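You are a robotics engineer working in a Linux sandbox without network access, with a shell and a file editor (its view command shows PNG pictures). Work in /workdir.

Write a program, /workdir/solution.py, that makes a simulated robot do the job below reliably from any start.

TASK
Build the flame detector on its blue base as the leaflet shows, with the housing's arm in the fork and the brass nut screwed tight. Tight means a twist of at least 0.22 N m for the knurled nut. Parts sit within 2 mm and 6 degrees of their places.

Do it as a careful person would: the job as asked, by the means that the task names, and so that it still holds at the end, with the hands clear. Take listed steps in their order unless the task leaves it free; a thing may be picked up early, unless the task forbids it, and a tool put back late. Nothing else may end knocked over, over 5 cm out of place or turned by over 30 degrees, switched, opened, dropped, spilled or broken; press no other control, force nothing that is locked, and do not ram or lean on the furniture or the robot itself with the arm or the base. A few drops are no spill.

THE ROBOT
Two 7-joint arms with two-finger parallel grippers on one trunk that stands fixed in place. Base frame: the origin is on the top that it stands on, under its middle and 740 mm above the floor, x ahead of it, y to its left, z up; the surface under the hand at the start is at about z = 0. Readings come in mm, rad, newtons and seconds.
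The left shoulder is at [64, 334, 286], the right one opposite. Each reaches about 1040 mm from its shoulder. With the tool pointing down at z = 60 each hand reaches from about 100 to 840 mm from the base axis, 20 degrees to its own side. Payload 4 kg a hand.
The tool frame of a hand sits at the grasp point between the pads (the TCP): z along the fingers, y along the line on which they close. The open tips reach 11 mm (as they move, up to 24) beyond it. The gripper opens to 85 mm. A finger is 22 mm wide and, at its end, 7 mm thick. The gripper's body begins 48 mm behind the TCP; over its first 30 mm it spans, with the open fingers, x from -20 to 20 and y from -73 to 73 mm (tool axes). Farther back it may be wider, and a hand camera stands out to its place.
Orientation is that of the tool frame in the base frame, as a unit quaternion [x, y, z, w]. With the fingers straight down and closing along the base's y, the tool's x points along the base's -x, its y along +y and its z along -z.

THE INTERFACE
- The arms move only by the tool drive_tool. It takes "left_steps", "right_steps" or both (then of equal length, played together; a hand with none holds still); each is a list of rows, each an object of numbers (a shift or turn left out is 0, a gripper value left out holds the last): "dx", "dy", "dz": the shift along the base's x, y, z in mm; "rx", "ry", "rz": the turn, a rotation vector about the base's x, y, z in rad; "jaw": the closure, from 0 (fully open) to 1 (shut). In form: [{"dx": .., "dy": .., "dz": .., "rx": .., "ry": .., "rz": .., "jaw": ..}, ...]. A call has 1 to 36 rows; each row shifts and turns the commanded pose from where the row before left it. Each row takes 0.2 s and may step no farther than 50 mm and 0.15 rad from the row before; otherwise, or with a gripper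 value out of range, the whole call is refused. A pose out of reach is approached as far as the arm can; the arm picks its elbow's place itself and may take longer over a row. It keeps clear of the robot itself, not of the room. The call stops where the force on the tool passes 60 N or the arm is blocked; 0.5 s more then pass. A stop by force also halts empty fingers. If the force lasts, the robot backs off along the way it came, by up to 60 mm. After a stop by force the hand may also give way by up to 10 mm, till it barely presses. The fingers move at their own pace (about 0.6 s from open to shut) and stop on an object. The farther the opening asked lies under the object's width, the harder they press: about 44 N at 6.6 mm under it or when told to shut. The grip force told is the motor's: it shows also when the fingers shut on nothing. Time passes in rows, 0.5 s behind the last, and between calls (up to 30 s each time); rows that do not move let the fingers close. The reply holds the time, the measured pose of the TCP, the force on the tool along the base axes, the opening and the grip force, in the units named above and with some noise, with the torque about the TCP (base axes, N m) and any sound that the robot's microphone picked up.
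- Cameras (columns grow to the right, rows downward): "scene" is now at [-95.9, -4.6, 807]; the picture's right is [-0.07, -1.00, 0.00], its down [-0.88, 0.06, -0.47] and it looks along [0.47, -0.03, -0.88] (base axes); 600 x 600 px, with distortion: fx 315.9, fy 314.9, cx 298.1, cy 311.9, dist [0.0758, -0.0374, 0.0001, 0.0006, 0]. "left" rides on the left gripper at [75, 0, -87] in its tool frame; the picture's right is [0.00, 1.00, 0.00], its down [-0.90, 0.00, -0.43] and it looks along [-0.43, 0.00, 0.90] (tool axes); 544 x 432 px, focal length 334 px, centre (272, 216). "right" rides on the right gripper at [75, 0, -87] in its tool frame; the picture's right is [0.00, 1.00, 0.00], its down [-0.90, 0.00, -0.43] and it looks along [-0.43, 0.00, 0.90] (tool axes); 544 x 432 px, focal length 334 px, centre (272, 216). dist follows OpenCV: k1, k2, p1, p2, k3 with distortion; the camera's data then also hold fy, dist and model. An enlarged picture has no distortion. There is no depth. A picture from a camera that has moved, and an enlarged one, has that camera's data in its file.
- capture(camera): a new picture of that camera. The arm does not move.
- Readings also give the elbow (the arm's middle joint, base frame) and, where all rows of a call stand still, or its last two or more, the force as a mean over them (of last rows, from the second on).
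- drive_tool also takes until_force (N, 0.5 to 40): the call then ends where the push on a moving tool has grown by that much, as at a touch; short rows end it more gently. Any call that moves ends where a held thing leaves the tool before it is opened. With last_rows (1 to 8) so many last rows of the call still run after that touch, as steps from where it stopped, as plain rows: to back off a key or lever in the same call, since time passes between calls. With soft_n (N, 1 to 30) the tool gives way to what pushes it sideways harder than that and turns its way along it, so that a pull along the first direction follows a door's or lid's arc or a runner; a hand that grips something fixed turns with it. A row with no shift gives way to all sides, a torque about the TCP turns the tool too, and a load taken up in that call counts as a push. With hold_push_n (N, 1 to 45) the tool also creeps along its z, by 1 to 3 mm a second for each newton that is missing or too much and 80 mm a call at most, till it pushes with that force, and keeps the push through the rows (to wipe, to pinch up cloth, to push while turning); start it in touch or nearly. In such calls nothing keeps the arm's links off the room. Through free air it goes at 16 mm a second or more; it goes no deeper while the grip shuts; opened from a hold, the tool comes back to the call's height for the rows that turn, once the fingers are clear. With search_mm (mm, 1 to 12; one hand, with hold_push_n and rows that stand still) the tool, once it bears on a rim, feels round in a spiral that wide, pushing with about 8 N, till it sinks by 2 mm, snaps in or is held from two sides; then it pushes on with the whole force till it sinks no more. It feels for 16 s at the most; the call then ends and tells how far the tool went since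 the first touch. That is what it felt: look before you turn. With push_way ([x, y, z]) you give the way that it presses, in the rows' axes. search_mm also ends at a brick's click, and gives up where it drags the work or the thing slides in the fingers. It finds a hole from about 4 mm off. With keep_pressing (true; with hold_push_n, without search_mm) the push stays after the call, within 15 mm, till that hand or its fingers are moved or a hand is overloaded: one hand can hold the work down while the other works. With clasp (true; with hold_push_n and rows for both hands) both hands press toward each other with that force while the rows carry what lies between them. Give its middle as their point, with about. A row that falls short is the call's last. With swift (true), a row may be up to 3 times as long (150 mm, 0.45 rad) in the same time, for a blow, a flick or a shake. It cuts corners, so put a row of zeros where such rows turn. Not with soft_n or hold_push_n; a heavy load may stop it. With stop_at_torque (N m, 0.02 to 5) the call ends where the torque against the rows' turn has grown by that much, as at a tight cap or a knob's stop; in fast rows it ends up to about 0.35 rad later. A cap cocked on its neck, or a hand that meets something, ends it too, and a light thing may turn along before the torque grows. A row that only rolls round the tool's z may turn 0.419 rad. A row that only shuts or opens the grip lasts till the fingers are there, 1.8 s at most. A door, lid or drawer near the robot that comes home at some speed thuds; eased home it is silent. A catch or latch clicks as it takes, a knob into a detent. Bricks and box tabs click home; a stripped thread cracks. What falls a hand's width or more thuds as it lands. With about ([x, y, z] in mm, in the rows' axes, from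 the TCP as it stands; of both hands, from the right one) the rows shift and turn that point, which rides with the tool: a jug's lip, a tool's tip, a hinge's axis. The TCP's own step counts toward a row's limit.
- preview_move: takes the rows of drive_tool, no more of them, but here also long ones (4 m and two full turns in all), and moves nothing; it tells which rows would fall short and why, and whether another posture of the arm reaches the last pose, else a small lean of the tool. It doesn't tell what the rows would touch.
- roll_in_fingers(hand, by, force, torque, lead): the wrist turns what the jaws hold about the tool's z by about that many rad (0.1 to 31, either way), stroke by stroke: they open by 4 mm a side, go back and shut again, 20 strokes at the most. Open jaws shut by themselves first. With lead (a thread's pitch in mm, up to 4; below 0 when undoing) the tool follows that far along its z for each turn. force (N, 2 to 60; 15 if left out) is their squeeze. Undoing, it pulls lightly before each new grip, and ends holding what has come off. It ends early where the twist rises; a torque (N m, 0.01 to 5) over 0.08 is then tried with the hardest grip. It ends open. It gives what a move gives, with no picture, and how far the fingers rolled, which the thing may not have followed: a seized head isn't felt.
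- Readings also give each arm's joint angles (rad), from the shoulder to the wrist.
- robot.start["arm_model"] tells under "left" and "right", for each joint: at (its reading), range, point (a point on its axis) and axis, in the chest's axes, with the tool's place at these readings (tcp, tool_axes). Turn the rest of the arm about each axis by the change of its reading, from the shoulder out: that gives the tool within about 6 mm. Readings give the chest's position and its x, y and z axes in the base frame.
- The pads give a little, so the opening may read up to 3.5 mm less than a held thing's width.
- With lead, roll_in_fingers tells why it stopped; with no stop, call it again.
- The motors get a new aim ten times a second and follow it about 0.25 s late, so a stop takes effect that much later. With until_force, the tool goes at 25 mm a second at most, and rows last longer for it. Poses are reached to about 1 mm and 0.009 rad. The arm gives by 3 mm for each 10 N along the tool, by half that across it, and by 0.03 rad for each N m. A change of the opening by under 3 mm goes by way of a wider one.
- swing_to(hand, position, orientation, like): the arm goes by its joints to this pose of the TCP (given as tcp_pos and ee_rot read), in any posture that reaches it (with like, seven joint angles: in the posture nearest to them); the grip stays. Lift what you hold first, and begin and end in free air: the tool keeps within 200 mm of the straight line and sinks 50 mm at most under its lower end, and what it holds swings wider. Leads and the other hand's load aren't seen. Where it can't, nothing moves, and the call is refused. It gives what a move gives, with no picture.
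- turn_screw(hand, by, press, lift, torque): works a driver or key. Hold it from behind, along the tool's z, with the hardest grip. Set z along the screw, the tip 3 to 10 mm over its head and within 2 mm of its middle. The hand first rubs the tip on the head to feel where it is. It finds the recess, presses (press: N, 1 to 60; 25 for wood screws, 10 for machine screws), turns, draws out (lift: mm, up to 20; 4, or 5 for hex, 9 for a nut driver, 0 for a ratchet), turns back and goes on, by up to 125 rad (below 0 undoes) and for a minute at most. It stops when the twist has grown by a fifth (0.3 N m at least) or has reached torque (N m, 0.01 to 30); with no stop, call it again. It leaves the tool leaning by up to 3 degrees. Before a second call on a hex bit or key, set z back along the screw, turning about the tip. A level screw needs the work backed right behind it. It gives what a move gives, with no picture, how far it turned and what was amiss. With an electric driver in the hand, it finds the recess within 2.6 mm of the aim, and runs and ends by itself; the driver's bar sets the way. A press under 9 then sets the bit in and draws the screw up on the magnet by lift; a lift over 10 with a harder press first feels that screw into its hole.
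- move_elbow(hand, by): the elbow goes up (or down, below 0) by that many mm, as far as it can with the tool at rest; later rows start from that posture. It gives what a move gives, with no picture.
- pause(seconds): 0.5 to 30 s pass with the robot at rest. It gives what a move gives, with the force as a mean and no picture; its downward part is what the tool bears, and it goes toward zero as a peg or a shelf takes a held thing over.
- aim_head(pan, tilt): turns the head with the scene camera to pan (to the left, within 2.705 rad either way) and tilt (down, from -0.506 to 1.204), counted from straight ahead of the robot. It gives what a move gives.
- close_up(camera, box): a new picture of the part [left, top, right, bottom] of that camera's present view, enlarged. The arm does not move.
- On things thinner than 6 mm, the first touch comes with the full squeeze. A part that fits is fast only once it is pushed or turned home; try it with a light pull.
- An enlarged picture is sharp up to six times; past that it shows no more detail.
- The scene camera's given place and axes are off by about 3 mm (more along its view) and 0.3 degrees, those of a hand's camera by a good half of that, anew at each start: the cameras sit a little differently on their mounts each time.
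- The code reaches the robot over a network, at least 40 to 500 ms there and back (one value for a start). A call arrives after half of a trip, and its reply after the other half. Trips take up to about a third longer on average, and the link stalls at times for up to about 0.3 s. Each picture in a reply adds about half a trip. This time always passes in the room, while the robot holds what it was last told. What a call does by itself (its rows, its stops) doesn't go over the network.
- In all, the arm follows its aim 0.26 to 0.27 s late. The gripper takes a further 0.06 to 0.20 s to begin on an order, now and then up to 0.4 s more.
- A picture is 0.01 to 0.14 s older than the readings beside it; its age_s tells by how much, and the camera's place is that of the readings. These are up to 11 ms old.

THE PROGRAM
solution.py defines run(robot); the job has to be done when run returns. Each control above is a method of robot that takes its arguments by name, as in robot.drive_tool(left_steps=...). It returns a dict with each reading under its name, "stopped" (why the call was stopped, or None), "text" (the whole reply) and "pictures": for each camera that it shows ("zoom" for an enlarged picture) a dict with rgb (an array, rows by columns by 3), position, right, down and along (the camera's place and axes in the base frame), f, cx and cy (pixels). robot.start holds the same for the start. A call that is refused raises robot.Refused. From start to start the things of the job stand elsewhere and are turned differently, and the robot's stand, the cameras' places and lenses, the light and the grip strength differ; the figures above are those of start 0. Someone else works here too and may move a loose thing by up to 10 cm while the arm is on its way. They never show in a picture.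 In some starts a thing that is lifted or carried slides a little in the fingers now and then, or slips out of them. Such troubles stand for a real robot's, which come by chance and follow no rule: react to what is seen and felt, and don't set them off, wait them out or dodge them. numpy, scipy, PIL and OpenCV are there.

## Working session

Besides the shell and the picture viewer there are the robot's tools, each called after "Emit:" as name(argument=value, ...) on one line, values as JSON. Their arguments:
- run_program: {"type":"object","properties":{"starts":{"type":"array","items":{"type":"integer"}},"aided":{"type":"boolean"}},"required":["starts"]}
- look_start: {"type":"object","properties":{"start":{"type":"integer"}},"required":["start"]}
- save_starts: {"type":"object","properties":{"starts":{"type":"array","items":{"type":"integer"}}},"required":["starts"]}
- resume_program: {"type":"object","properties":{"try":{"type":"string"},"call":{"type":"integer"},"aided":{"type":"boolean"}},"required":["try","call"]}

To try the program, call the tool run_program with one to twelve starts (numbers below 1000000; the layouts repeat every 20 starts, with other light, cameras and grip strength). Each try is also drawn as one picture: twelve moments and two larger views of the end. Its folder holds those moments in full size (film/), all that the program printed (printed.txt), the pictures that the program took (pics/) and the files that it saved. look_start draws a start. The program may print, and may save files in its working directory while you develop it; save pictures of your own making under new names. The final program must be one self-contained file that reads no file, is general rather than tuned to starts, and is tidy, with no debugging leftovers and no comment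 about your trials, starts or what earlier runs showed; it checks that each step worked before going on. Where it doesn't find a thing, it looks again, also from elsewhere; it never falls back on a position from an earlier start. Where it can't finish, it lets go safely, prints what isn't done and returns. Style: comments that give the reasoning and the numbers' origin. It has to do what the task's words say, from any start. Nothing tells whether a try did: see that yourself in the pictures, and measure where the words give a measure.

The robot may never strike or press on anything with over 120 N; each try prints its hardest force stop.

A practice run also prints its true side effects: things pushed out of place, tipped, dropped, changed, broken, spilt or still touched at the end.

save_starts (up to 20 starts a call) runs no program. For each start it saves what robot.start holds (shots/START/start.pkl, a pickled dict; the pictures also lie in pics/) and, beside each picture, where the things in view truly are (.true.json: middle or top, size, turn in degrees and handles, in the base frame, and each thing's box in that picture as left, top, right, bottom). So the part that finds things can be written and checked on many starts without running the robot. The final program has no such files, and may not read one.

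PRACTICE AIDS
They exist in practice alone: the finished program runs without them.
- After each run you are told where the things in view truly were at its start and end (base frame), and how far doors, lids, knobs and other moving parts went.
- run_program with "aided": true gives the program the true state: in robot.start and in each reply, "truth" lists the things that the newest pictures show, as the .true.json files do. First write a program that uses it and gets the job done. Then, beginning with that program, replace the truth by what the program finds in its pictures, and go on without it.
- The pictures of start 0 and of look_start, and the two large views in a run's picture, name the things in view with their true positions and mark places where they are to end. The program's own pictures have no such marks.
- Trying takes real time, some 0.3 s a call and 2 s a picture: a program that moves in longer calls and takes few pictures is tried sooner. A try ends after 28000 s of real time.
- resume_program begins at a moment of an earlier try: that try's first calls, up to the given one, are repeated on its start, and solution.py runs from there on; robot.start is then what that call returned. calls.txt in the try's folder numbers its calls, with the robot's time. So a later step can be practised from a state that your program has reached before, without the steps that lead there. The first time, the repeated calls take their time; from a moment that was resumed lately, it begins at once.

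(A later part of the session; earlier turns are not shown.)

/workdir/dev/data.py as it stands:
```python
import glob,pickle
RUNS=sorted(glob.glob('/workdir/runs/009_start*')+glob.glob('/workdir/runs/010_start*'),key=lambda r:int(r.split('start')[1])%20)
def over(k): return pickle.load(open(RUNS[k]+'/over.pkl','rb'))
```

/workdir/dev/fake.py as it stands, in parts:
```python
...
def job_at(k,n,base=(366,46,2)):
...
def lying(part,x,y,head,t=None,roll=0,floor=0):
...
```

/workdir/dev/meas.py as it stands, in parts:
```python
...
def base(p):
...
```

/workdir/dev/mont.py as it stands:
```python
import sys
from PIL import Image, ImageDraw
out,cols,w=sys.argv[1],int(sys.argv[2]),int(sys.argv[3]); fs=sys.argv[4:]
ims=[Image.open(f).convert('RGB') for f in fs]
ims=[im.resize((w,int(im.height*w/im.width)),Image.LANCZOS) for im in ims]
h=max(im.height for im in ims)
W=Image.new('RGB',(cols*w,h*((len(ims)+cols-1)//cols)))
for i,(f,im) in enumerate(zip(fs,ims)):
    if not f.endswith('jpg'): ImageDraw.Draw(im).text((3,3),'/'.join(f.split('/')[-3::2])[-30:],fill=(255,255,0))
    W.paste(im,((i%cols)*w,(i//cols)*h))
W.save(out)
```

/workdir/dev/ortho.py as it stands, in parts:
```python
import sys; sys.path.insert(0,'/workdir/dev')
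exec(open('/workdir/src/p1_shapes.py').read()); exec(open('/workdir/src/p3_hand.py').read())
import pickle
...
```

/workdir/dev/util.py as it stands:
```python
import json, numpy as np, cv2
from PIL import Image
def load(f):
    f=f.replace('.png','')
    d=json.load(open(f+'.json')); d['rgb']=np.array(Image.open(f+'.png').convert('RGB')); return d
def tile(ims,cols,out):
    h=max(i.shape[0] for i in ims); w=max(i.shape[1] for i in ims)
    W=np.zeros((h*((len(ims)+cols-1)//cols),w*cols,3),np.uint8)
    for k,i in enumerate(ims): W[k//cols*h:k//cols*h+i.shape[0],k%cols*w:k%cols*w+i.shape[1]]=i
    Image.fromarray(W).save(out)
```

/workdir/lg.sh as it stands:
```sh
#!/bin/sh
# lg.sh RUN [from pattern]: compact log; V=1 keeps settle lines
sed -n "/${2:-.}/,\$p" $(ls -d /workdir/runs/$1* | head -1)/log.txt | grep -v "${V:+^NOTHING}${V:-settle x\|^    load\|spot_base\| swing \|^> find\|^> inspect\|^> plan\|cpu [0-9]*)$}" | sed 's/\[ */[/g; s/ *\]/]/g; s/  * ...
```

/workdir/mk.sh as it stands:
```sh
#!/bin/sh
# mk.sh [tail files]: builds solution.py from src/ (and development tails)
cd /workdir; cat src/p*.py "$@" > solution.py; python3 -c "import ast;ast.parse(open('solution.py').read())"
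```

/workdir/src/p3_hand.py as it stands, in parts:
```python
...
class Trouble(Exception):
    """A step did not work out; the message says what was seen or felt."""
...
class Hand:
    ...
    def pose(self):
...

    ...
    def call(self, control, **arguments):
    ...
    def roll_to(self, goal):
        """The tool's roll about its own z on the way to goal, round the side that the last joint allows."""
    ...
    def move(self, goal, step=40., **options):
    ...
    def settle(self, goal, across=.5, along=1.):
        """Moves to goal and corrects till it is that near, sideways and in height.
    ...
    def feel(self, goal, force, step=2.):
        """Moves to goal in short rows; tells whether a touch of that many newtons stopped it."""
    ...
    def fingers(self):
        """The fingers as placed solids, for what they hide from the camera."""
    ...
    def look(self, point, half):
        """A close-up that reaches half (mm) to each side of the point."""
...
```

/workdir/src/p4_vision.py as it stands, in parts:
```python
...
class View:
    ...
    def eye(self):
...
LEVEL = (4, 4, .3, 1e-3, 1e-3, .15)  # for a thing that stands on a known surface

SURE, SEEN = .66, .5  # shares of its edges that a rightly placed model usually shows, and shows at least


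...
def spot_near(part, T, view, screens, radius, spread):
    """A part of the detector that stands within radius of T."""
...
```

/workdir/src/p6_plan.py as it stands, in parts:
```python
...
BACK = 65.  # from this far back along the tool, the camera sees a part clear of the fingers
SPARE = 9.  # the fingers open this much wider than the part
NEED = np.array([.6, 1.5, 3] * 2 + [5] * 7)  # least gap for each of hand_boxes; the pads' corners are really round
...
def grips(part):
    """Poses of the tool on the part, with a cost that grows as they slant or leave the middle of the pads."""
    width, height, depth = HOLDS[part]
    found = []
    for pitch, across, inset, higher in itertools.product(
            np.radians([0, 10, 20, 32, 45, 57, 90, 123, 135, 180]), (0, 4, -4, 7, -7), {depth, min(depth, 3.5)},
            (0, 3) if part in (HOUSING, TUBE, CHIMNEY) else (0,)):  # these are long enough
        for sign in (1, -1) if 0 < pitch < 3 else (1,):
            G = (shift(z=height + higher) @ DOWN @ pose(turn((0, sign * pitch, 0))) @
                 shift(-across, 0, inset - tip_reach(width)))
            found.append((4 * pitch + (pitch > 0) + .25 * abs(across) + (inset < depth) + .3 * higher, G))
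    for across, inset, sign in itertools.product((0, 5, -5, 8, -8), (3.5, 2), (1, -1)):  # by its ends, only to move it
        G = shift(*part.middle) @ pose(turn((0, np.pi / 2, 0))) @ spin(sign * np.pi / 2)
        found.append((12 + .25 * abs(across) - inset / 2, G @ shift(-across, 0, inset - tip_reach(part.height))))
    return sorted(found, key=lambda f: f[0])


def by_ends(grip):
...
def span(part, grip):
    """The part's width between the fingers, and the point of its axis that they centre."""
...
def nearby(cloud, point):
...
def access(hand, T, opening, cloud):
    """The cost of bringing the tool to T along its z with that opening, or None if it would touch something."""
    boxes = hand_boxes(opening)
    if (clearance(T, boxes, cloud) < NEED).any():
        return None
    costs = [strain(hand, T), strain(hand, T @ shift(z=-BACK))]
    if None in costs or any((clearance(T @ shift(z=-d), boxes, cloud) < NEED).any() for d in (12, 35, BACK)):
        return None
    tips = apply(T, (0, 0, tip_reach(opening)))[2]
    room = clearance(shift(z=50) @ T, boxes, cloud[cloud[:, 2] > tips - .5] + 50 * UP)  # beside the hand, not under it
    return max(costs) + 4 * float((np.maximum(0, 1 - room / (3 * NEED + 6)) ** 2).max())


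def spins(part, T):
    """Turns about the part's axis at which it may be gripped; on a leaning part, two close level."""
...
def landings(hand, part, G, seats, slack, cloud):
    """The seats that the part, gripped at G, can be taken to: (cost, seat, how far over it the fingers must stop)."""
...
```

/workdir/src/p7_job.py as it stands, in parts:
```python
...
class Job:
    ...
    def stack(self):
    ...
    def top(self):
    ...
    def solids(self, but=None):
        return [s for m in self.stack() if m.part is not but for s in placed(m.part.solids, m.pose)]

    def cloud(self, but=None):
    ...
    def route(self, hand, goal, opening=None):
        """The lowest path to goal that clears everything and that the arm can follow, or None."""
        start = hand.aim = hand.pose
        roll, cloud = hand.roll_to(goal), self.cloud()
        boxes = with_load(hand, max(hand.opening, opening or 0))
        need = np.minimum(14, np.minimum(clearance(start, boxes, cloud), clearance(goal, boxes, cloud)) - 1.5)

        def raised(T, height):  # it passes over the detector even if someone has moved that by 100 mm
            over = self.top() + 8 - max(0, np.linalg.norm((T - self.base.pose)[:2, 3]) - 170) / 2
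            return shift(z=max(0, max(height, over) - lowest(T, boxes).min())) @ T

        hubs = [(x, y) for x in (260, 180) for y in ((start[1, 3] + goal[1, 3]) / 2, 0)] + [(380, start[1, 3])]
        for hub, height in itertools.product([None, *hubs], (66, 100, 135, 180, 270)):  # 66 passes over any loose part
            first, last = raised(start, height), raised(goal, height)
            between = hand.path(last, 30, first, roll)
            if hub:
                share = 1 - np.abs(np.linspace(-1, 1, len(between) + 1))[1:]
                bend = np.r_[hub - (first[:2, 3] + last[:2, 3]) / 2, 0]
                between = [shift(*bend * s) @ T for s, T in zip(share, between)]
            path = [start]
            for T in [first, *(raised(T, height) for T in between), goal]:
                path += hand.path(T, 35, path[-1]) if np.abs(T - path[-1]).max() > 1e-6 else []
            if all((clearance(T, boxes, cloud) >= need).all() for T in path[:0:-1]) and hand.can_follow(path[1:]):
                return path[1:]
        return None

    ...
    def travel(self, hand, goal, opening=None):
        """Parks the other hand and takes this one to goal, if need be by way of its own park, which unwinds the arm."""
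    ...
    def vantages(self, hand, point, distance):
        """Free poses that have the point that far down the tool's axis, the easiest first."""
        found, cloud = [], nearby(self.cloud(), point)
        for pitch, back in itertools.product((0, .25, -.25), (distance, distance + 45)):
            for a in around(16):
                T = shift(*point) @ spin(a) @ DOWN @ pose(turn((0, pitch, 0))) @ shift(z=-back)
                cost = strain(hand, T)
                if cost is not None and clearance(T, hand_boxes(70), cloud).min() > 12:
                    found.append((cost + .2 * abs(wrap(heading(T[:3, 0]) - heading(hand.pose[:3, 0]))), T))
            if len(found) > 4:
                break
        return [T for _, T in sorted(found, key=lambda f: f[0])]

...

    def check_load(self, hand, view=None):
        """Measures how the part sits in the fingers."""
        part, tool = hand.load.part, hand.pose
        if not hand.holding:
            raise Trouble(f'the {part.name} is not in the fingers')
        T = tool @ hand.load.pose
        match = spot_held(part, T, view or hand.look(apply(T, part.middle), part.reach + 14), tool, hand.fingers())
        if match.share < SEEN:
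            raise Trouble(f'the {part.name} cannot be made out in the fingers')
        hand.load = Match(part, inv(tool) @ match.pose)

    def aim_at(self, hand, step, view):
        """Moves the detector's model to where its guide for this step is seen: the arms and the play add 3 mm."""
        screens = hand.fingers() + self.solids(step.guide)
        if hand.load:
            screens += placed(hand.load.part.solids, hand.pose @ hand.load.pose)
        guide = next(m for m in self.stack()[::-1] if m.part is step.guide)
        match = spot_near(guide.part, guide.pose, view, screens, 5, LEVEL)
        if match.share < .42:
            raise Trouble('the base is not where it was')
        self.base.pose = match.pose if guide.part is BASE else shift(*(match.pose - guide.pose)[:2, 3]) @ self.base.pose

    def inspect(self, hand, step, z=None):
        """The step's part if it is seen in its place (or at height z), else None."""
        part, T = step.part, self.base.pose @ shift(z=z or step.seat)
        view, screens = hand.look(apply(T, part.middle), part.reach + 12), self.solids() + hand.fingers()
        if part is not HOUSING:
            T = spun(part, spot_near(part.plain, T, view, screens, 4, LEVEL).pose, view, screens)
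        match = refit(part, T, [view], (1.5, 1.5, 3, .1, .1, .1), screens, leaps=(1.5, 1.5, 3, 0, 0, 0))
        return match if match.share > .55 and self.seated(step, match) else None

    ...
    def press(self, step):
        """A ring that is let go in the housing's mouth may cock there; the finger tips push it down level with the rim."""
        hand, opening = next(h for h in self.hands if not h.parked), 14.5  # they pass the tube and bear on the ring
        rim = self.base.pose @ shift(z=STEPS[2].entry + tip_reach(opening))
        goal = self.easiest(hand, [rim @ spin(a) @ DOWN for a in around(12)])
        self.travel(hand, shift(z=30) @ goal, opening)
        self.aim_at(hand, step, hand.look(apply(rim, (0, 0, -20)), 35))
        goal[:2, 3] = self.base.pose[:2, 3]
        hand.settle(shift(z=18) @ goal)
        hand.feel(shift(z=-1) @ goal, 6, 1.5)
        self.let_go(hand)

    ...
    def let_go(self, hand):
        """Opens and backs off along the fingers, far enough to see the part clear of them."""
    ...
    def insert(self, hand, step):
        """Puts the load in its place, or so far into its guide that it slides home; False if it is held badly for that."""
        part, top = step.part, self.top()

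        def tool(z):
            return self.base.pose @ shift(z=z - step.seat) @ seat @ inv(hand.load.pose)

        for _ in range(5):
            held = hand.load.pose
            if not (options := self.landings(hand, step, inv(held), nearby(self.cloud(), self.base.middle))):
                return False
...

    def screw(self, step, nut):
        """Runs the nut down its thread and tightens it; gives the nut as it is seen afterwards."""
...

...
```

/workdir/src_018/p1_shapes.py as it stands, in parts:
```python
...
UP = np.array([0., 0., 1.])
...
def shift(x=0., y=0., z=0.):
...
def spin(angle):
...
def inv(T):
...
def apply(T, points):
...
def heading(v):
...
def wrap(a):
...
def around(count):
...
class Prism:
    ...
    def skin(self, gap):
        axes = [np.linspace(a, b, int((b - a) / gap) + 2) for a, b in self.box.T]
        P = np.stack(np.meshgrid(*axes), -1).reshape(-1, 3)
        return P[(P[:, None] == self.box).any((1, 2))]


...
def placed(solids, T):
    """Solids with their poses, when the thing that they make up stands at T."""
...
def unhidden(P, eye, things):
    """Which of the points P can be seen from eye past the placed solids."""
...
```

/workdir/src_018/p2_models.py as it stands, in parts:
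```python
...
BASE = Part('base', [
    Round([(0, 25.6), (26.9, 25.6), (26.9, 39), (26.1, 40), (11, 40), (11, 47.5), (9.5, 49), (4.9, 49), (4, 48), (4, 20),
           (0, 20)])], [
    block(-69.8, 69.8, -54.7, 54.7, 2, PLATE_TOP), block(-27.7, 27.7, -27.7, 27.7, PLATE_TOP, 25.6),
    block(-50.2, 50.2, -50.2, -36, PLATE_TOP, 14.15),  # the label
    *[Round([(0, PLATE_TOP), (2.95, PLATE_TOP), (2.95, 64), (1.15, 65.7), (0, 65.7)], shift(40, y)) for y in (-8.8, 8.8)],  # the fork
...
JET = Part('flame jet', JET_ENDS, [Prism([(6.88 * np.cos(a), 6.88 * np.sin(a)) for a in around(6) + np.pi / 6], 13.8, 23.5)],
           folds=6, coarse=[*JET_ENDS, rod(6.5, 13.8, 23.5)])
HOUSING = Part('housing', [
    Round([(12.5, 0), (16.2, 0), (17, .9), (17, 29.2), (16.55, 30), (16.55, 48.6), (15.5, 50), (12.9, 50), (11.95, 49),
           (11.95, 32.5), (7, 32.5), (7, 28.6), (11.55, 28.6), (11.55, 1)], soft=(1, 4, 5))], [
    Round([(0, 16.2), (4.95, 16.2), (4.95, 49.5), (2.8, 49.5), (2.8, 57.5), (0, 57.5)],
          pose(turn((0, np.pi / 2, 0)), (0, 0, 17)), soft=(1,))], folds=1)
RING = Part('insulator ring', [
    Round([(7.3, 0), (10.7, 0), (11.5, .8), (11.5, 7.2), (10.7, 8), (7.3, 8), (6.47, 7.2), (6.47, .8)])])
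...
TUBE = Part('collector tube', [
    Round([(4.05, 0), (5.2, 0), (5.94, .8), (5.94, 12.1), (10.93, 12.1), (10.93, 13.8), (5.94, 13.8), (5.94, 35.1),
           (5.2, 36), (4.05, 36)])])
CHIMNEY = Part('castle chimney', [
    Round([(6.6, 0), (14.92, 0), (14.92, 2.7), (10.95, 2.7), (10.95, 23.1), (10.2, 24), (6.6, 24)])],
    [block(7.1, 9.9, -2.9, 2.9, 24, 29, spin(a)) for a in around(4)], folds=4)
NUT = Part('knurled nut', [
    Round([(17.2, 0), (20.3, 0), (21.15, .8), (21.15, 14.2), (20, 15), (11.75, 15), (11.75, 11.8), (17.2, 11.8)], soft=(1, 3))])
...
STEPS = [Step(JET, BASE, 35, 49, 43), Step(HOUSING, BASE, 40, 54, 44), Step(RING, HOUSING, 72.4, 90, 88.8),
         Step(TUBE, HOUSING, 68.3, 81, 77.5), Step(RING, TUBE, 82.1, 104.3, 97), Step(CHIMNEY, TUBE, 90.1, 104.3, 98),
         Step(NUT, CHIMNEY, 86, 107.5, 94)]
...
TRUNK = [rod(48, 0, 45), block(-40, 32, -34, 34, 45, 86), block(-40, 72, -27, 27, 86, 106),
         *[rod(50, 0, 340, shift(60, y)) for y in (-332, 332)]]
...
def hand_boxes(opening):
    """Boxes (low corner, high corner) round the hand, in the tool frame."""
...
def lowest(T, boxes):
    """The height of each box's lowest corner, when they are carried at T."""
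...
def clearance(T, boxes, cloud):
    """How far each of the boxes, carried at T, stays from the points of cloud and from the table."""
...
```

```bash
cd /workdir && cat dev/fake.py dev/t_plan.py dev/sol.py
```

```text
from sol import *
class Fake:
    Refused=ValueError
    def __init__(s,k): s.start=pickle.load(open(f'/workdir/shots/{k}/start.pkl','rb'))
def job_at(k,n,base=(366,46,2)):
    j=Job(Fake(k)); j.base=Match(BASE,shift(*base[:2])@spin(np.radians(base[2])))
    j.built=[Match(s.part,shift(z=s.seat)) for s in STEPS[:n]]
    for h in j.hands: h.parked=True
    return j
def lying(part,x,y,head,t=None,roll=0,floor=0):
    t=t or {TUBE:103,JET:90,CHIMNEY:101}.get(part,90)
    T=spin(np.radians(head))@pose(turn((0,np.radians(t),0)))@spin(roll)
    T=shift(x,y,0)@shift(*-apply(T,part.middle))@T
    return Match(part,shift(z=floor-apply(T,part.skin)[:,2].min())@T)
from fake import *
rng=np.random.default_rng(int(sys.argv[1])); N=int(sys.argv[2])
for n in map(int,sys.argv[3]):
  step=STEPS[n]; part=step.part; out=[]
  for i in range(N):
    j=job_at(12,n,(rng.uniform(160,360),rng.uniform(-100,100),rng.uniform(-180,180)))
    j.fixtures=[Match(BOARD,shift(310,200)@spin(-1.57)),Match(SOCKET_BOARD,shift(310,-200)@spin(-1.57)),Match(LEAFLET,shift(473,0)@spin(-1.57)),Match(BOXES[0],shift(580,385)),Match(BOXES[1],shift(580,-385))]
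    j.fixtures=[f for f in j.fixtures if f.part not in (BOARD,SOCKET_BOARD) or np.linalg.norm(f.middle-j.base.middle)>150]
    while True:
        x,y=rng.uniform(90,450),rng.uniform(-380,380)
        th=lying(part,x,y,rng.uniform(-180,180),t=float(os.environ.get('T',0)) or None,roll=np.pi/2 if part is HOUSING else 0,floor=floor_at(np.array([x,y,0]),j.fixtures))
        if cKDTree(j.cloud()).query(apply(th.pose,part.skin))[0].min()>.7 and np.linalg.norm(th.middle-j.base.middle)>80: break
    r=''; t0=time.time()
    for k in range(4):
        j.loose=[th]
        try: h,G=j.plan(step,th)
        except Trouble: r+='X(%d,%d h%d b%d,%d)'%(*th.middle[:2],np.degrees(heading(th.pose[:3,2])),*j.base.middle[:2]); break
        r+='%d'%abs(round(np.degrees(np.arctan2(np.hypot(*G[:2,2]),-G[2,2]))))
        j.loose=[]
        if j.landings(h,step,G,j.cloud()): r+='!'; break
        h.state[h.name+'_opening']=span(part,G)[0]; r+='e'*int(by_ends(G)); h.load=righted(Match(part,inv(G))); goal=choose_rest(h,j.hands,j.cloud())
        if goal is None: r+='R'; break
        T=goal@h.load.pose; h.load=None; r+='>'
        if tilt(T)<.9 : th=Match(part,shift(*T[:2,3]))
        else: th=lying(part,*apply(T,part.middle)[:2],np.degrees(heading(T[:3,2])),roll=np.pi/2 if part is HOUSING else 0)
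    out.append(r+' (%.0fs)'%(time.time()-t0))
  print(part.name,out,flush=True)
import sys,glob,time,pickle,os
os.environ['OMP_NUM_THREADS']='1'; os.environ['OPENBLAS_NUM_THREADS']='1'
sys.path.insert(0,'/workdir/dev')
for _f in sorted(glob.glob('/workdir/src/p*.py')): exec(compile(open(_f).read(),_f,'exec'))
from util import *
from data import *
np.set_printoptions(precision=1,suppress=True,linewidth=160)
BY={p.name:p for p in (JET,HOUSING,RING,TUBE,CHIMNEY,NUT)}; BY['detector base']=BASE; BY['collector housing']=HOUSING
def draw(view,items,im=None,screens=(),col=(255,0,0)):
    im=view.rgb.copy() if im is None else im
    for part,T in items:
        P,D=outline(placed(part.solids,T),view.eye,edge_gap(part),screens)
        for u in view.project(P): cv2.circle(im,(int(u[0]*4-2),int(u[1]*4-2)),3,col,-1,cv2.LINE_AA,2)
    return im
def crop(view,im,point,half,size=200,text=''):
    u=view.project(point); s=view.scale(point)*half; k=size/2/s
    o=cv2.warpAffine(im,np.array([[k,0,size/2-k*u[0]],[0,k,size/2-k*u[1]]]),(size,size),flags=cv2.INTER_AREA)
    cv2.putText(o,text,(2,11),0,.38,(255,255,0),1); return o
def true_mid(t):
    P=np.array(t['centre'])
    return P-20.5*spin(np.radians(t['yaw']))[:3,0] if 'housing' in t['name'] else P
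```

```bash
cd /workdir && W=150 ./lg.sh 018_start19 "#491" | head -30; ls runs/018_start19 | head -5; grep -i "jet" all_truth.txt | head -24
```

```text
 #491 t752 r n4 -> [380.2 -320.3 83.2] t0.3 h30 err [1 0.1 13.1] F [-0.3 0.5 0.5] op 23.8 gf 0 stopped in row 4 (right hand): the held thing left the 
!! TROUBLE in travel the right arm was stopped in row 4 (right hand): the held thing left the tool; the commanded pose is now the measured one
> recover
> survey
 base 0.69 839 [252 98.6 0.] t0.0 h-96
 castle chimney 0.71 155 [190.1 215.4 -0.2] t0.3 h-139
 knurled nut 0.73 150 [419.9 209.6 2.8] t0.5 h-159
 housing 0.60 146 [404.2 371.9 11.4] t16.9 h-42
 insulator ring 0.61 84 [302.9 -7.5 0.2] t0.5 h179
 collector tube 0.66 76 [430 37.7 0.5] t0.6 h-176
 insulator ring 0.60 81 [264.3 -218.1 1.1] t0.8 h149
 flame jet 0.54 38 [434 -288.7 3.9] t84.7 h160
> build flame jet
 recognise v82 flame jet sh 0.76 sc 46 [430.2 -285.5 6.9] t87.6 h66 tilt 88
 grip ('right', '[19.2 0.1 28.8] t45.0 h-180', 'world', '[423.7 -312.7 27.3] t42.6 h-103') cpu 1.3
> pick right flame jet 
 v83 check jet sh 0.71 sc 44 [429.9 -285.4 6.3] t89.5 h-148 moved [-0.3 0.1 -0.6]
 #518 t798 r n6 uf5 -> [423.3 -313.3 26.1] t45.3 h-104 err [0.9 0.1 0.8] F [-0.2 -0.1 0.4] op 21.0 gf 0 
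 v84 check jet sh 0.72 sc 31 [429.4 -287.4 6.9] t89.9 h-175 moved [-0.5 -2 0.6]
 #521 t800 r n1 uf5 -> [422.2 -315.5 26.4] t45.3 h-103 err [0.3 -0.2 0.3] F [-0.6 -0.8 -0.6] op 21.0 gf 0 
 v85 check jet sh 0.69 sc 29 [429.6 -287.1 6.9] t89.3 h-129 moved [0.3 0.3 -0.1]
 #523 t802 r n1 -> [422 -315.4 26.2] t45.2 h-104 err [0.1 -0.1 0.1] F [0 -0.3 0.5] op 14.1 gf 42 
 v86 held sh 0.68 [429.8 -286.5 36.4] t89.2 h-120 moved [0.2 0.7 -0.2]
> insert right flame jet
 v87 held sh 0.64 [253.3 97.2 78.9] t1.4 h-37 moved [0.7 -1.1 -0.4]
 v88 aim_at base sh 0.75 [252.3 98.6 -0.] t0.0 h-96 moved [0.3 -0.1 -0.]
 #530 t817 r n6 uf6 -> [269.2 87.5 81.] t46.7 h146 err [0.7 -0.1 -0.2] F [0 0.3 0.] op 14.1 gf 43 
 #532 t821 r n10 uf8 -> [268.8 87.2 68.6] t46.7 h146 err [0.3 -0.4 1.9] F [1.2 -1.9 0.5] op 14.1 gf 42 
 #533 t822 r n1 -> [268.8 87.2 68.5] t46.7 h146 err [0.3 -0.4 1.8] F [1.5 -3.7 5.1] op 14.1 gf 42 
 #534 t823 r n1 -> [269.2 87 68.1] t47.4 h146 err [0.7 -0.6 1.4] F [1.9 -4 5.6] op 14.1 gf 43 
calls.txt
film
film.png
log.txt
pics
    flame jet                    [430.0, -246.0, 18.0] [12.0, 14.0, 35.0] 5.0 0 [0.0, 35.0]
    flame jet                    [89.0, 164.0, 18.0] [12.0, 14.0, 35.0] -159.0 0 [0.0, 35.0]
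    flame jet                    [409.0, -286.0, 18.0] [12.0, 14.0, 35.0] 30.0 0 [0.0, 35.0]
    flame jet                    [372.0, 30.0, 26.0] [12.0, 14.0, 35.0] -22.0 0 [8.0, 43.0]
    flame jet                    [265.0, -161.0, 18.0] [12.0, 14.0, 35.0] -16.0 0 [0.0, 35.0]
    flame jet                    [332.0, -203.0, 26.0] [12.0, 14.0, 35.0] 73.0 0 [8.0, 43.0]
    flame jet                    [39.0, 69.0, 18.0] [12.0, 14.0, 35.0] -21.0 0 [0.0, 35.0]
    flame jet                    [425.0, -384.0, 18.0] [12.0, 14.0, 35.0] 116.0 0 [0.0, 35.0]
    flame jet                    [325.0, -279.0, 18.0] [12.0, 14.0, 35.0] 67.0 0 [0.0, 35.0]
```

```bash
cd /workdir && cat > dev/t_jet.py <<'E'
from fake import *
j=job_at(12,0,(252,98,-96)); step=STEPS[0]; h=j.hands[1]
for zc in (5.6,6.0,6.9):
  for roll in (0,np.pi/6):
    th=lying(JET,400,-290,66,roll=roll); th.pose[2,3]=zc
    cloud=nearby(j.cloud(th),th.middle); ok=[]
    for c,G in grips(JET):
        width=span(JET,G)[0]; shut=hand_boxes(width+2.5)
        for a in spins(JET,th.pose):
            grip=spin(a)@G; T=th.pose@grip
            if -T[2,2]<.45 or lowest(T,shut).min()<0: continue
            sc=clearance(shift(z=500)@grip,shut,JET.skin+500*UP).min()
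            acc=access(h,T,width+SPARE,cloud)
            if acc is None: continue
            land=[round(float(l[2]),1) for l in j.landings(h,step,grip,nearby(j.cloud(),j.base.middle))]
            ok.append((round(np.degrees(np.arctan2(np.hypot(*G[:2,2]),-G[2,2]))),'e'*int(by_ends(G)),round(float(sc),2),min(land,default=None)))
    print(zc,round(roll,2),sorted(set(ok),key=str))
E
cd dev && python3 t_jet.py
```

```text
5.6 0 [(123, '', 0.37, None), (57, '', 0.37, 7.0), (90, '', 0.37, None), (90, 'e', 1.25, None)]
5.6 0.52 [(123, '', -1.69, None), (57, '', -1.69, 5.5), (90, '', -1.69, None), (90, 'e', 1.25, None)]
6.0 0 [(123, '', 0.37, None), (57, '', 0.37, 7.0), (57, '', 0.37, 8.0), (90, '', 0.37, None), (90, 'e', 1.25, None)]
6.0 0.52 [(123, '', -1.69, None), (57, '', -1.69, 5.5), (57, '', -1.69, 6.5), (90, '', -1.69, None), (90, 'e', 1.25, None)]
6.9 0 [(123, '', 0.37, None), (57, '', 0.37, 7.0), (57, '', 0.37, 8.0), (90, '', 0.37, None), (90, 'e', 1.25, None)]
6.9 0.52 [(123, '', -1.69, None), (57, '', -1.69, 5.5), (57, '', -1.69, 6.5), (90, '', -1.69, None), (90, 'e', 1.25, None)]
```

```bash
cd /workdir && W=150 ./lg.sh 018_start7 "> build flame" | head -42; cd runs/018_start7 && python3 ../../dev/mont.py /workdir/m.png 4 330 v008.jpg v009.jpg v010.jpg v011.jpg v012.jpg v013.jpg v076.jpg v075.jpg
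```

```text
> build flame jet
> calibrate right
 v4 calibrate base sh 0.71 sc 584 [269.6 70.9 0.] t0.0 h16 moved [0.5 -0.6 0.]
 fix [0.2 -0.8 2.6] [-1.4 2.3 1.1] [269.6 70.9 0.] t0.0 h16
 recognise v5 flame jet sh 0.83 sc 56 [331.8 -202.4 10.1] t0.5 h73 tilt 0
 grip ('right', '[0 0 39.7] t0.0 h-90', 'world', '[331.4 -203 47.8] t0.0 h-16') cpu 0.1
> pick right flame jet 
 v6 check jet sh 0.78 sc 42 [331.7 -202.9 8.9] t0.2 h74 moved [0.3 0.1 0.8]
 #39 t65 r n7 uf5 -> [330.7 -203.7 47.7] t0.2 h-17 err [-0.9 -0.8 -0.2] F [-0.1 0.1 0.2] op 21.0 gf 0 
 v7 check jet sh 0.78 sc 54 [332.1 -203.1 9.8] t0.6 h74 moved [0.5 -0.2 1.7]
 #44 t69 r n1 -> [331.7 -202.4 48.] t0.5 h-17 err [0.1 0.5 0.1] F [-0.3 0.3 -0.1] op 11.6 gf 25 
 v8 held sh 0.77 [331.5 -202.7 38.6] t1.4 h74 moved [-0.7 -0.3 0.2]
> insert right flame jet
 v9 held sh 0.65 [266.1 71.9 73.7] t3.1 h77 moved [-3.1 0.5 -5.6]
 v10 held sh 0.61 [270.7 69.9 80.5] t0.3 h77 moved [0.7 -0.1 0.1]
 v11 aim_at base sh 0.72 [269.6 70.8 -0.1] t0.0 h16 moved [-0 -0.1 -0.1]
 #57 t81 r n6 uf6 -> [273.5 67.9 96.1] t3.1 h-15 err [-0.4 -1.4 -0.] F [0.4 -0.1 -0.6] op 11.6 gf 26 
 #60 t85 r n13 uf8 -> [273.4 70.4 88.5] t2.9 h-15 err [-0.5 1.1 10.4] F [-1.2 0.1 0.6] op 11.6 gf 25 stopped in row 10 (right hand): the force on the 
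 v12 held sh 0.62 [269.2 71.2 79.9] t0.6 h77 moved [-0.2 0.1 0.3]
 v13 aim_at base sh 0.74 [269.6 71 0.] t0.0 h16 moved [-0 0.1 0.1]
 #66 t91 r n6 uf6 -> [273.7 69.7 95.8] t2.8 h-15 err [-0.5 0.2 -0.1] F [1.2 -0.1 0.] op 11.6 gf 26 
 #68 t94 r n12 uf8 -> [274.1 69.4 89.1] t2.8 h-15 err [-0.1 -0.1 11.2] F [-0.1 -0.1 0.8] op 11.6 gf 26 stopped in row 8 (right hand): the force on the
 v14 held sh 0.66 [269.1 71.1 80.2] t0.2 h76 moved [0.3 -0.1 0.1]
 v15 aim_at base sh 0.73 [269.7 70.8 0.1] t0.0 h16 moved [0.2 -0.2 0.]
 #76 t102 r n6 uf6 -> [274.2 69 96.4] t2.8 h-15 err [0.1 -0.5 0.5] F [-0.3 0.4 0.2] op 11.6 gf 26 
 #81 t107 r n13 uf8 -> [274.6 70.9 88.9] t2.8 h-15 err [0.5 1.4 11.] F [0.2 0.8 0.3] op 11.6 gf 26 stopped in row 9 (right hand): the force on the too
 v16 held sh 0.60 [269.9 71.5 79.6] t0.3 h76 moved [-0.2 0.4 0.]
 v17 aim_at base sh 0.73 [269.5 71.2 0.] t0.0 h16 moved [-0.2 0.3 -0.]
 #88 t114 r n6 uf6 -> [275.2 69.9 95.9] t2.5 h-15 err [1.3 0.4 0.1] F [-0.2 -1.5 -0.1] op 11.6 gf 26 
 #93 t120 r n12 uf8 -> [274.3 68.7 89.1] t2.1 h-15 err [0.4 -0.8 11.3] F [0.7 -0.2 0.9] op 11.6 gf 26 stopped in row 9 (right hand): the force on the 
!! TROUBLE in insert the flame jet does not go in
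> recover
> set_down right
 #98 t130 r n14 uf4 -> [382.4 -316.5 42.5] t2.1 h30 err [-1.7 1.2 -0.3] F [0.6 -0.6 -0.3] op 11.6 gf 25 
 #99 t132 r n1 -> [382.9 -316.7 42.7] t2.1 h30 err [-1.2 1 -0.1] F [0 0.1 0.3] op 21.2 gf 0 
> survey
 base 0.66 684 [269.6 70.9 0.] t0.0 h17
 knurled nut 0.72 149 [350.7 316.3 7.4] t13.8 h-153
 castle chimney 0.69 154 [380.7 250.9 2.5] t0.5 h-83
 housing 0.61 150 [225.9 274.8 11.6] t0.3 h-90
 flame jet 0.74 74 [384.2 -320.1 -1.] t0.3 h-179
 insulator ring 0.60 81 [259.6 -40.7 0.8] t0.5 h174
```

View /workdir/m.png

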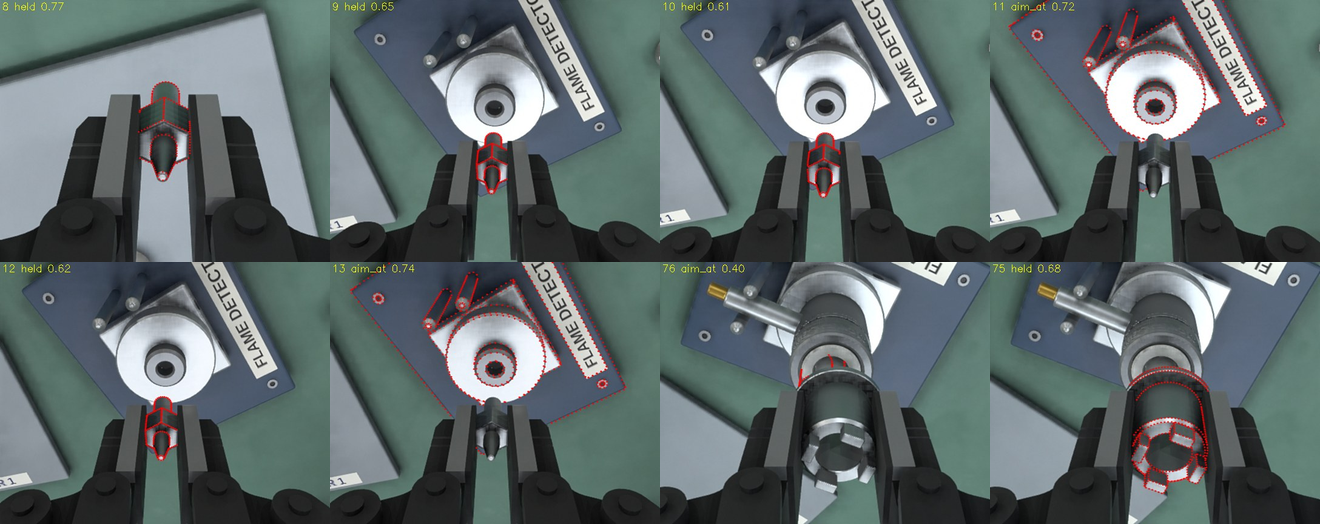

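```bash
cd /workdir && W=170 ./lg.sh 018_start8 "> build collector tube" | sed -n 14,62p | grep -v "^ [a-z ]* 0\.[0-9][0-9] [0-9]* \[" ; cd runs/018_start8 && python3 ../../dev/mont.py /workdir/m.png 4 330 v009.jpg v062.jpg v063.jpg v073.jpg v075.jpg v079.jpg v093.jpg v055.jpg
```

```text
 v43 held sh 0.69 [176.7 -27.6 102.5] t0.3 h-93 moved [-0.5 -0 -0.4]
 v44 aim_at housing sh 0.66 [177.5 -27.1 40.] t0.0 h-94 moved [0 0.5 -0.]
 #175 t247 l n4 uf6 -> [179.8 -27.1 131.9] t1.9 h-77 err [0.9 -0.3 -0.3] F [-0.6 0.7 0.2] op 12.2 gf 31 
 #179 t253 l n12 uf8 -> [179.3 -27 116.3] t1.4 h-77 err [0.4 -0.2 0.8] F [1.1 -0.4 1.2] op 12.2 gf 30 
 #180 t254 l n1 -> [179.2 -26.9 115.3] t1.4 h-77 err [0.3 -0.1 -0.2] F [0.7 -0.2 -0.4] op 22.3 gf 0 
 v45 inspect tube sh 0.89 sc 87 [178.2 -27.4 68.1] t0.1 h-93 moved [0 0 -0.1]
 (false test)
 v46 inspect ring sh 0.47 sc 10 [178.9 -27.8 84.4] t9.0 h-92 moved [0.6 0.9 2.3]
> build insulator ring
 recognise v47 insulator ring sh 0.46 sc 43 [84.6 32.4 0.4] t0.3 h-112 tilt 0
 recognise v48 insulator ring sh 0.38 sc 26 [85.7 32 -0.1] t0.4 h-114 tilt 0
 recognise v49 insulator ring sh 0.45 sc 26 [312.5 36.6 7.5] t1.6 h-114 tilt 2
 recognise v50 insulator ring sh 0.43 sc 16 [131.9 -141.1 14.4] t79.7 h-114 tilt 100
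!! TROUBLE in find the insulator ring is not where it was seen
> recover
> survey
> build insulator ring
 recognise v51 insulator ring sh 0.97 sc 151 [85 32.1 0.4] t0.4 h0 tilt 0
 grip ('left', '[3.6 0.7 27.5] t20.0 h10', 'world', '[88.6 32.8 27.6] t20.0 h10') cpu 8.1
> pick left insulator ring 
 v52 check ring sh 0.92 sc 139 [85.3 32.3 0.6] t0.3 h0 moved [0.3 0.2 0.5]
 #222 t314 l n4 uf5 -> [90.1 34 29.1] t20.3 h11 err [1.1 0.9 1.3] F [-0.4 0 0.1] op 32.5 gf 0 
 v53 check ring sh 0.90 sc 133 [85.5 32.7 0.5] t0.2 h0 moved [0.2 0.3 0.2]
 #225 t316 l n1 -> [89.1 32.9 28.3] t19.8 h10 err [0.1 -0.2 0.5] F [-1 0.2 0.5] op 22.2 gf 29 
 v54 held sh 0.82 [85.7 32.5 30.3] t0.6 h-1 moved [0.1 -0.2 -0.2]
> insert left insulator ring
!! TROUBLE in travel the left hand has no clear way up
> recover
> set_down left
!! TROUBLE in travel the left hand has no clear way up
> recover
> set_down left
 #232 t333 l n14 uf4 -> [302.2 -62.9 28.] t19.8 h-60 err [0.3 0 1.6] F [0.6 0.4 0.9] op 22.2 gf 28 stopped in row 14 (left hand): the force on the tool changed by as much
 #233 t334 l n1 -> [302.2 -62.8 27.9] t19.8 h-60 err [0 0.1 -0.1] F [0.1 -0.5 0.1] op 32.4 gf 0 
> survey
> build insulator ring
 v55 inspect ring sh 0.36 sc -2 [180 -26.5 82.3] t6.0 h-93 moved [-0.8 0.2 0.1]
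 recognise v56 insulator ring sh 0.84 sc 137 [301.9 -60.8 0.2] t0.2 h-2 tilt 0
 grip ('right', '[0 0 27.4] t0.0 h-32', 'world', '[301.8 -60.8 27.5] t0.0 h-34') cpu 1.6
> pick right insulator ring 
 v57 check ring sh 0.94 sc 156 [301.6 -60.9 0.1] t0.2 h-2 moved [-0.1 -0.1 0.]
```

View /workdir/m.png

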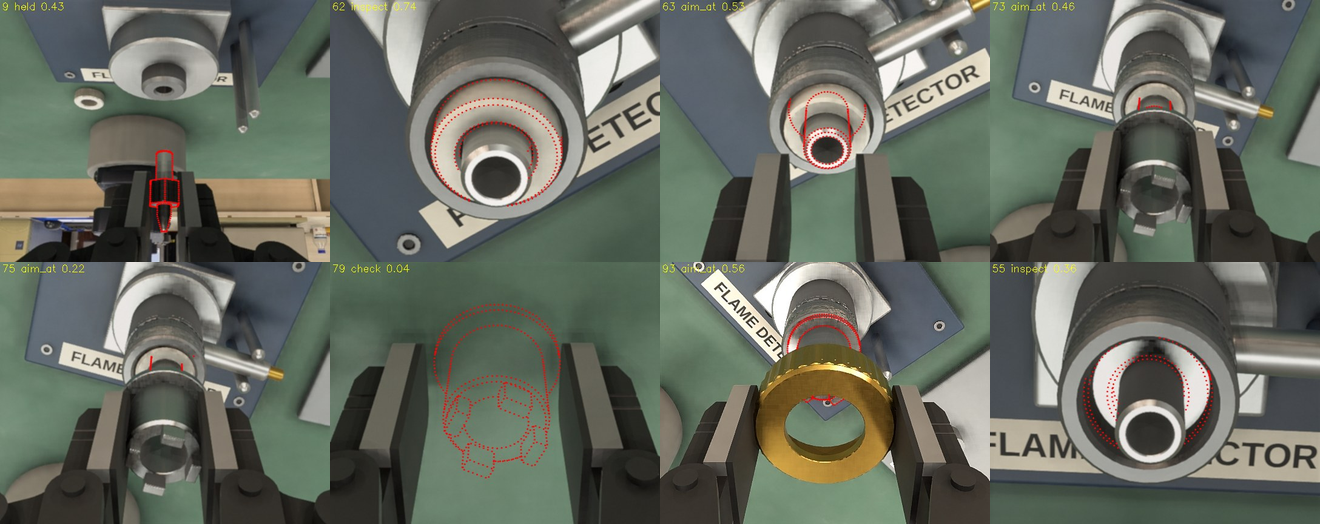

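```bash
cd /workdir && python3 - <<'E'
import re
def sub(f,a,b,n=1):
    s=open(f).read(); assert s.count(a)>=1,(f,a); assert n!=1 or s.count(a)==1,(f,a,s.count(a)); open(f,'w').write(s.replace(a,b))
sub('src/p1_shapes.py','''        P = np.stack(np.meshgrid(*axes), -1).reshape(-1, 3)
        return P[(P[:, None] == self.box).any((1, 2))]
''','''        P, middle = np.stack(np.meshgrid(*axes), -1).reshape(-1, 3), self.box[:, :2].mean(0)
        P = P[(P[:, None] == self.box).any((1, 2))]  # the faces of its bounding box, which are then drawn in
        beyond = ((P[:, :2] - middle) @ self.normals.T / (self.reach - self.normals @ middle)).max(1, keepdims=True)
        return np.c_[middle + (P[:, :2] - middle) / np.maximum(beyond, 1), P[:, 2]]
''')
sub('src/p6_plan.py','''            (0, 3) if part in (HOUSING, TUBE, CHIMNEY) else (0,)):  # these are long enough''',
'''            (0,) if part in (RING, NUT) else (0, 3)):  # those two are too short to be held higher up''')
sub('src/p6_plan.py','''    boxes = hand_boxes(opening)
    for seat in seats if -G[2, 2] > .45 else ():
        def clear(short):
            return (clearance(shift(z=short) @ seat @ G, boxes, cloud) >= NEED).all()
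''','''    boxes, need = np.vstack([hand_boxes(opening), hand_boxes(opening - SPARE)[[0, 3]]]), np.r_[NEED, 0, 0]  # pads open and shut
    for seat in seats if -G[2, 2] > .45 else ():
        def clear(short):
            return (clearance(shift(z=short) @ seat @ G, boxes, cloud) >= need).all()
''')
f='src/p7_job.py'
sub(f,'''        need = np.minimum(14, np.minimum(clearance(start, boxes, cloud), clearance(goal, boxes, cloud)) - 1.5)
''','''        at_ends = np.minimum(clearance(start, boxes, cloud), clearance(goal, boxes, cloud)) - 1.5
''')
sub(f,'''        for hub, height in itertools.product([None, *hubs], (66, 100, 135, 180, 270)):  # 66 passes over any loose part
            first, last = raised(start, height), raised(goal, height)
''','''        # In a tight place it leaves and arrives along the tool, with less of a gap. A height of 66 clears any loose part.
        for (gap, back), hub, height in itertools.product(((14, 0), (5, 40)), [None, *hubs], (66, 100, 135, 180, 270)):
            out, over = start @ shift(z=-back), goal @ shift(z=-back)
            first, last, need = raised(out, height), raised(over, height), np.minimum(gap, at_ends)
''')
sub(f,'''            for T in [first, *(raised(T, height) for T in between), goal]:''','''            for T in [out, first, *(raised(T, height) for T in between), over, goal]:''')
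sub(f,'''            over = self.top() + 8 - max(0, np.linalg.norm((T - self.base.pose)[:2, 3]) - 170) / 2
            return shift(z=max(0, max(height, over) - lowest(T, boxes).min())) @ T''','''            roof = self.top() + 8 - max(0, np.linalg.norm((T - self.base.pose)[:2, 3]) - 170) / 2
            return shift(z=max(0, max(height, roof) - lowest(T, boxes).min())) @ T''')
sub(f,'''        return [s for m in self.stack() if m.part is not but for s in placed(m.part.solids, m.pose)]
''','''        """What may hide things from a hand camera."""
        things = [(m.part.solids, m.pose) for m in self.stack() if m.part is not but] + [(TRUNK[:3], np.eye(4))]
        return [s for thing in things for s in placed(*thing)]
''')
sub(f,'''        """Free poses that have the point that far down the tool's axis, the easiest first."""
        found, cloud = [], nearby(self.cloud(), point)
''','''        """Free poses that have the point that far down the tool's axis, the easiest with an open view first."""
        found, cloud = [], nearby(self.cloud(), point)
        rim = np.array([point + 14 * spin(a)[:3, 0] for a in around(8)])
''')
sub(f,'''                    found.append((cost + .2 * abs(wrap(heading(T[:3, 0]) - heading(hand.pose[:3, 0]))), T))
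''','''                    cost += .2 * abs(wrap(heading(T[:3, 0]) - heading(hand.pose[:3, 0])))
                    found.append((cost - 4 * unhidden(rim, (T @ hand.mount)[:3, 3], self.solids()).mean(), T))
''')
sub(f,'''    def check_load(self, hand, view=None):''','''    def check_load(self, hand):''')
sub(f,'''view or hand.look(apply(T, part.middle), part.reach + 14), tool, hand.fingers())
        if match.share < SEEN:''','''hand.look(apply(T, part.middle), part.reach + 14), tool, hand.fingers())
        if match.share < FAINT:''')
s=open(f).read()
a=s.index('    def aim_at('); b=s.index('    def inspect(')
s=s[:a]+'''    def aim_at(self, hand, step):
        """Moves the detector's model to where its guide for this step is seen: the arms and the play add 3 mm."""
        bulk = BASE if step.guide is BASE else HOUSING  # large enough to be sure of; a small guide only refines that
        view = hand.look(apply(self.base.pose, (0, 0, step.entry - 8)), 60 if bulk is BASE else 42)
        for part, radius in {step.guide: 1, bulk: 5}.items().__reversed__():
            screens = hand.fingers() + self.solids(part)
            if hand.load:
                screens += placed(hand.load.part.solids, hand.pose @ hand.load.pose)
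            T = next(m.pose for m in self.stack() if m.part is part)
            match = spot_near(part, T, view, screens, radius, LEVEL)
            moved = (match.pose - T)[:2, 3]
            if part is bulk and match.share < FAINT:
                raise Trouble('the base is not where it was')
            if part is bulk or match.share > SEEN and np.linalg.norm(moved) < 2:
                self.base.pose = match.pose if part is BASE else shift(*moved) @ self.base.pose

'''+s[b:]
s=s.replace('''        for part, radius in {step.guide: 1, bulk: 5}.items().__reversed__():
''','''        for part in dict.fromkeys((bulk, step.guide)):
''').replace("spot_near(part, T, view, screens, radius, LEVEL)\n            moved","spot_near(part, T, view, screens, 5 if part is bulk else 1, LEVEL)\n            moved")
s=s.replace('''        self.aim_at(hand, step, hand.look(apply(rim, (0, 0, -20)), 35))''','''        self.aim_at(hand, step)''')
a=s.index('        for _ in range(5):\n            held'); b=s.index('    def screw(')
s=s[:a]+'''        def deep_enough():
            return (hand.pose @ hand.load.pose)[2, 3] < min(step.latest, step.seat + short + 2) + .5

        for _ in range(4):
            held = hand.load.pose
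            if not (options := self.landings(hand, step, inv(held), nearby(self.cloud(), self.base.middle))):
                return False
            _, seat, short = min(options, key=lambda o: o[0] + .3 * abs(hand.roll_to(o[1] @ inv(held))))
            seat = inv(self.base.pose) @ seat
            self.strayed = True
            self.travel(hand, tool(top + HOVER))
            self.check_load(hand)
            if np.abs(apply(hand.load.pose, part.skin) - apply(held, part.skin)).max() > 3:  # it slid on the way
                continue
            self.aim_at(hand, step)
            hand.settle(tool(max(top, step.entry + 9) + 3), .8)
            if not hand.feel(tool(step.entry + 2.5), 6, 3):
                hand.settle(tool(step.entry + 2.5), .4)
                if not hand.feel(tool(step.seat + (short or -1.5)), 8, 1.5) and short:
                    hand.settle(tool(step.seat + short), .6)  # it is to drop from here, so it should hang true
            if hand.holding and not deep_enough():  # it stands on a rim, so the hand feels round for the hole
                hand.call('drive_tool', **{f'{hand.name}_steps': [{}]}, hold_push_n=8, search_mm=3, push_way=[0, 0, -1])
                hand.aim = hand.pose
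            if not hand.holding:
                raise Trouble(f'the {part.name} left the fingers')
            if deep_enough():
                self.let_go(hand)
                return True
            hand.move(shift(z=top + 14 - (hand.pose @ hand.load.pose)[2, 3]) @ hand.pose, 6)
        raise Trouble(f'the {part.name} does not go in')

'''+s[b:]
open(f,'w').write(s)
sub('src/p4_vision.py','''SURE, SEEN = .66, .5  # shares of its edges that a rightly placed model usually shows, and shows at least
''','''# Shares of its edges that a rightly placed model shows: usually, at least, and at least against a busy background.
SURE, SEEN, FAINT = .66, .5, .42
''')
sub('src/p6_plan.py','''SPARE = 9.''','''HOVER = 38.  # with its load this far over the detector, the camera sees the detector's top past it
SPARE = 9.''')
E
cd dev && python3 t_jet.py && python3 t_plan.py 1 14 0
```

```text
5.6 0 [(123, '', 0.37, None), (57, '', 0.37, None), (90, '', 0.37, None), (90, 'e', 1.25, None)]
5.6 0.52 [(123, '', 1.29, None), (57, '', 1.29, 7.5), (57, '', 1.29, None), (90, '', 1.29, None), (90, 'e', 1.25, None)]
6.0 0 [(123, '', 0.37, None), (57, '', 0.37, None), (90, '', 0.37, None), (90, 'e', 1.25, None)]
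6.0 0.52 [(123, '', 1.29, None), (57, '', 1.29, 7.5), (57, '', 1.29, None), (90, '', 1.29, None), (90, 'e', 1.25, None)]
6.9 0 [(123, '', 0.37, None), (57, '', 0.37, None), (90, '', 0.37, None), (90, 'e', 1.25, None)]
6.9 0.52 [(123, '', 1.29, None), (57, '', 1.29, 7.5), (57, '', 1.29, None), (90, '', 1.29, None), (90, 'e', 1.25, None)]Traceback (most recent call last):
  File "/workdir/dev/t_plan.py", line 16, in <module>
    try: h,G=j.plan(step,th)
         ^^^
TypeError: cannot unpack non-iterable NoneType object
```

```bash
cd /workdir/dev && sed -i 's/        try: h,G=j.plan(step,th)/        try: h,G=j.plan(step,th) or (_ for _ in ()).throw(Trouble())/' t_plan.py && (python3 t_plan.py 1 16 0 & python3 t_plan.py 2 16 3; wait)
```

```text
flame jet ['90>32! (5s)', '45! (1s)', '45! (1s)', '90>32! (4s)', 'X(275,-291 h44 b215,-67) (2s)', '57>0! (2s)', '90e>32! (7s)', '90e>32! (4s)', '32! (1s)', '90>32! (6s)', '32! (1s)', '45! (1s)', '57>0! (3s)', '45! (1s)', 'X(351,116 h-24 b181,26) (2s)', '57>0! (3s)']
collector tube ['90>57! (4s)', '57! (2s)', '90>45! (5s)', '123>45! (5s)', '123>45! (4s)', '90>45! (4s)', '123>45! (4s)', '90>45! (5s)', '123>45! (4s)', '57! (2s)', 'X(130,-364 h119 b194,-63) (1s)', '90>45! (5s)', '45! (1s)', '123>45! (4s)', '90e>45! (6s)', '90>45! (3s)']
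```

```bash
cd /workdir && ./mk.sh dev/trace_tail.py
```

```text
(no output)
```

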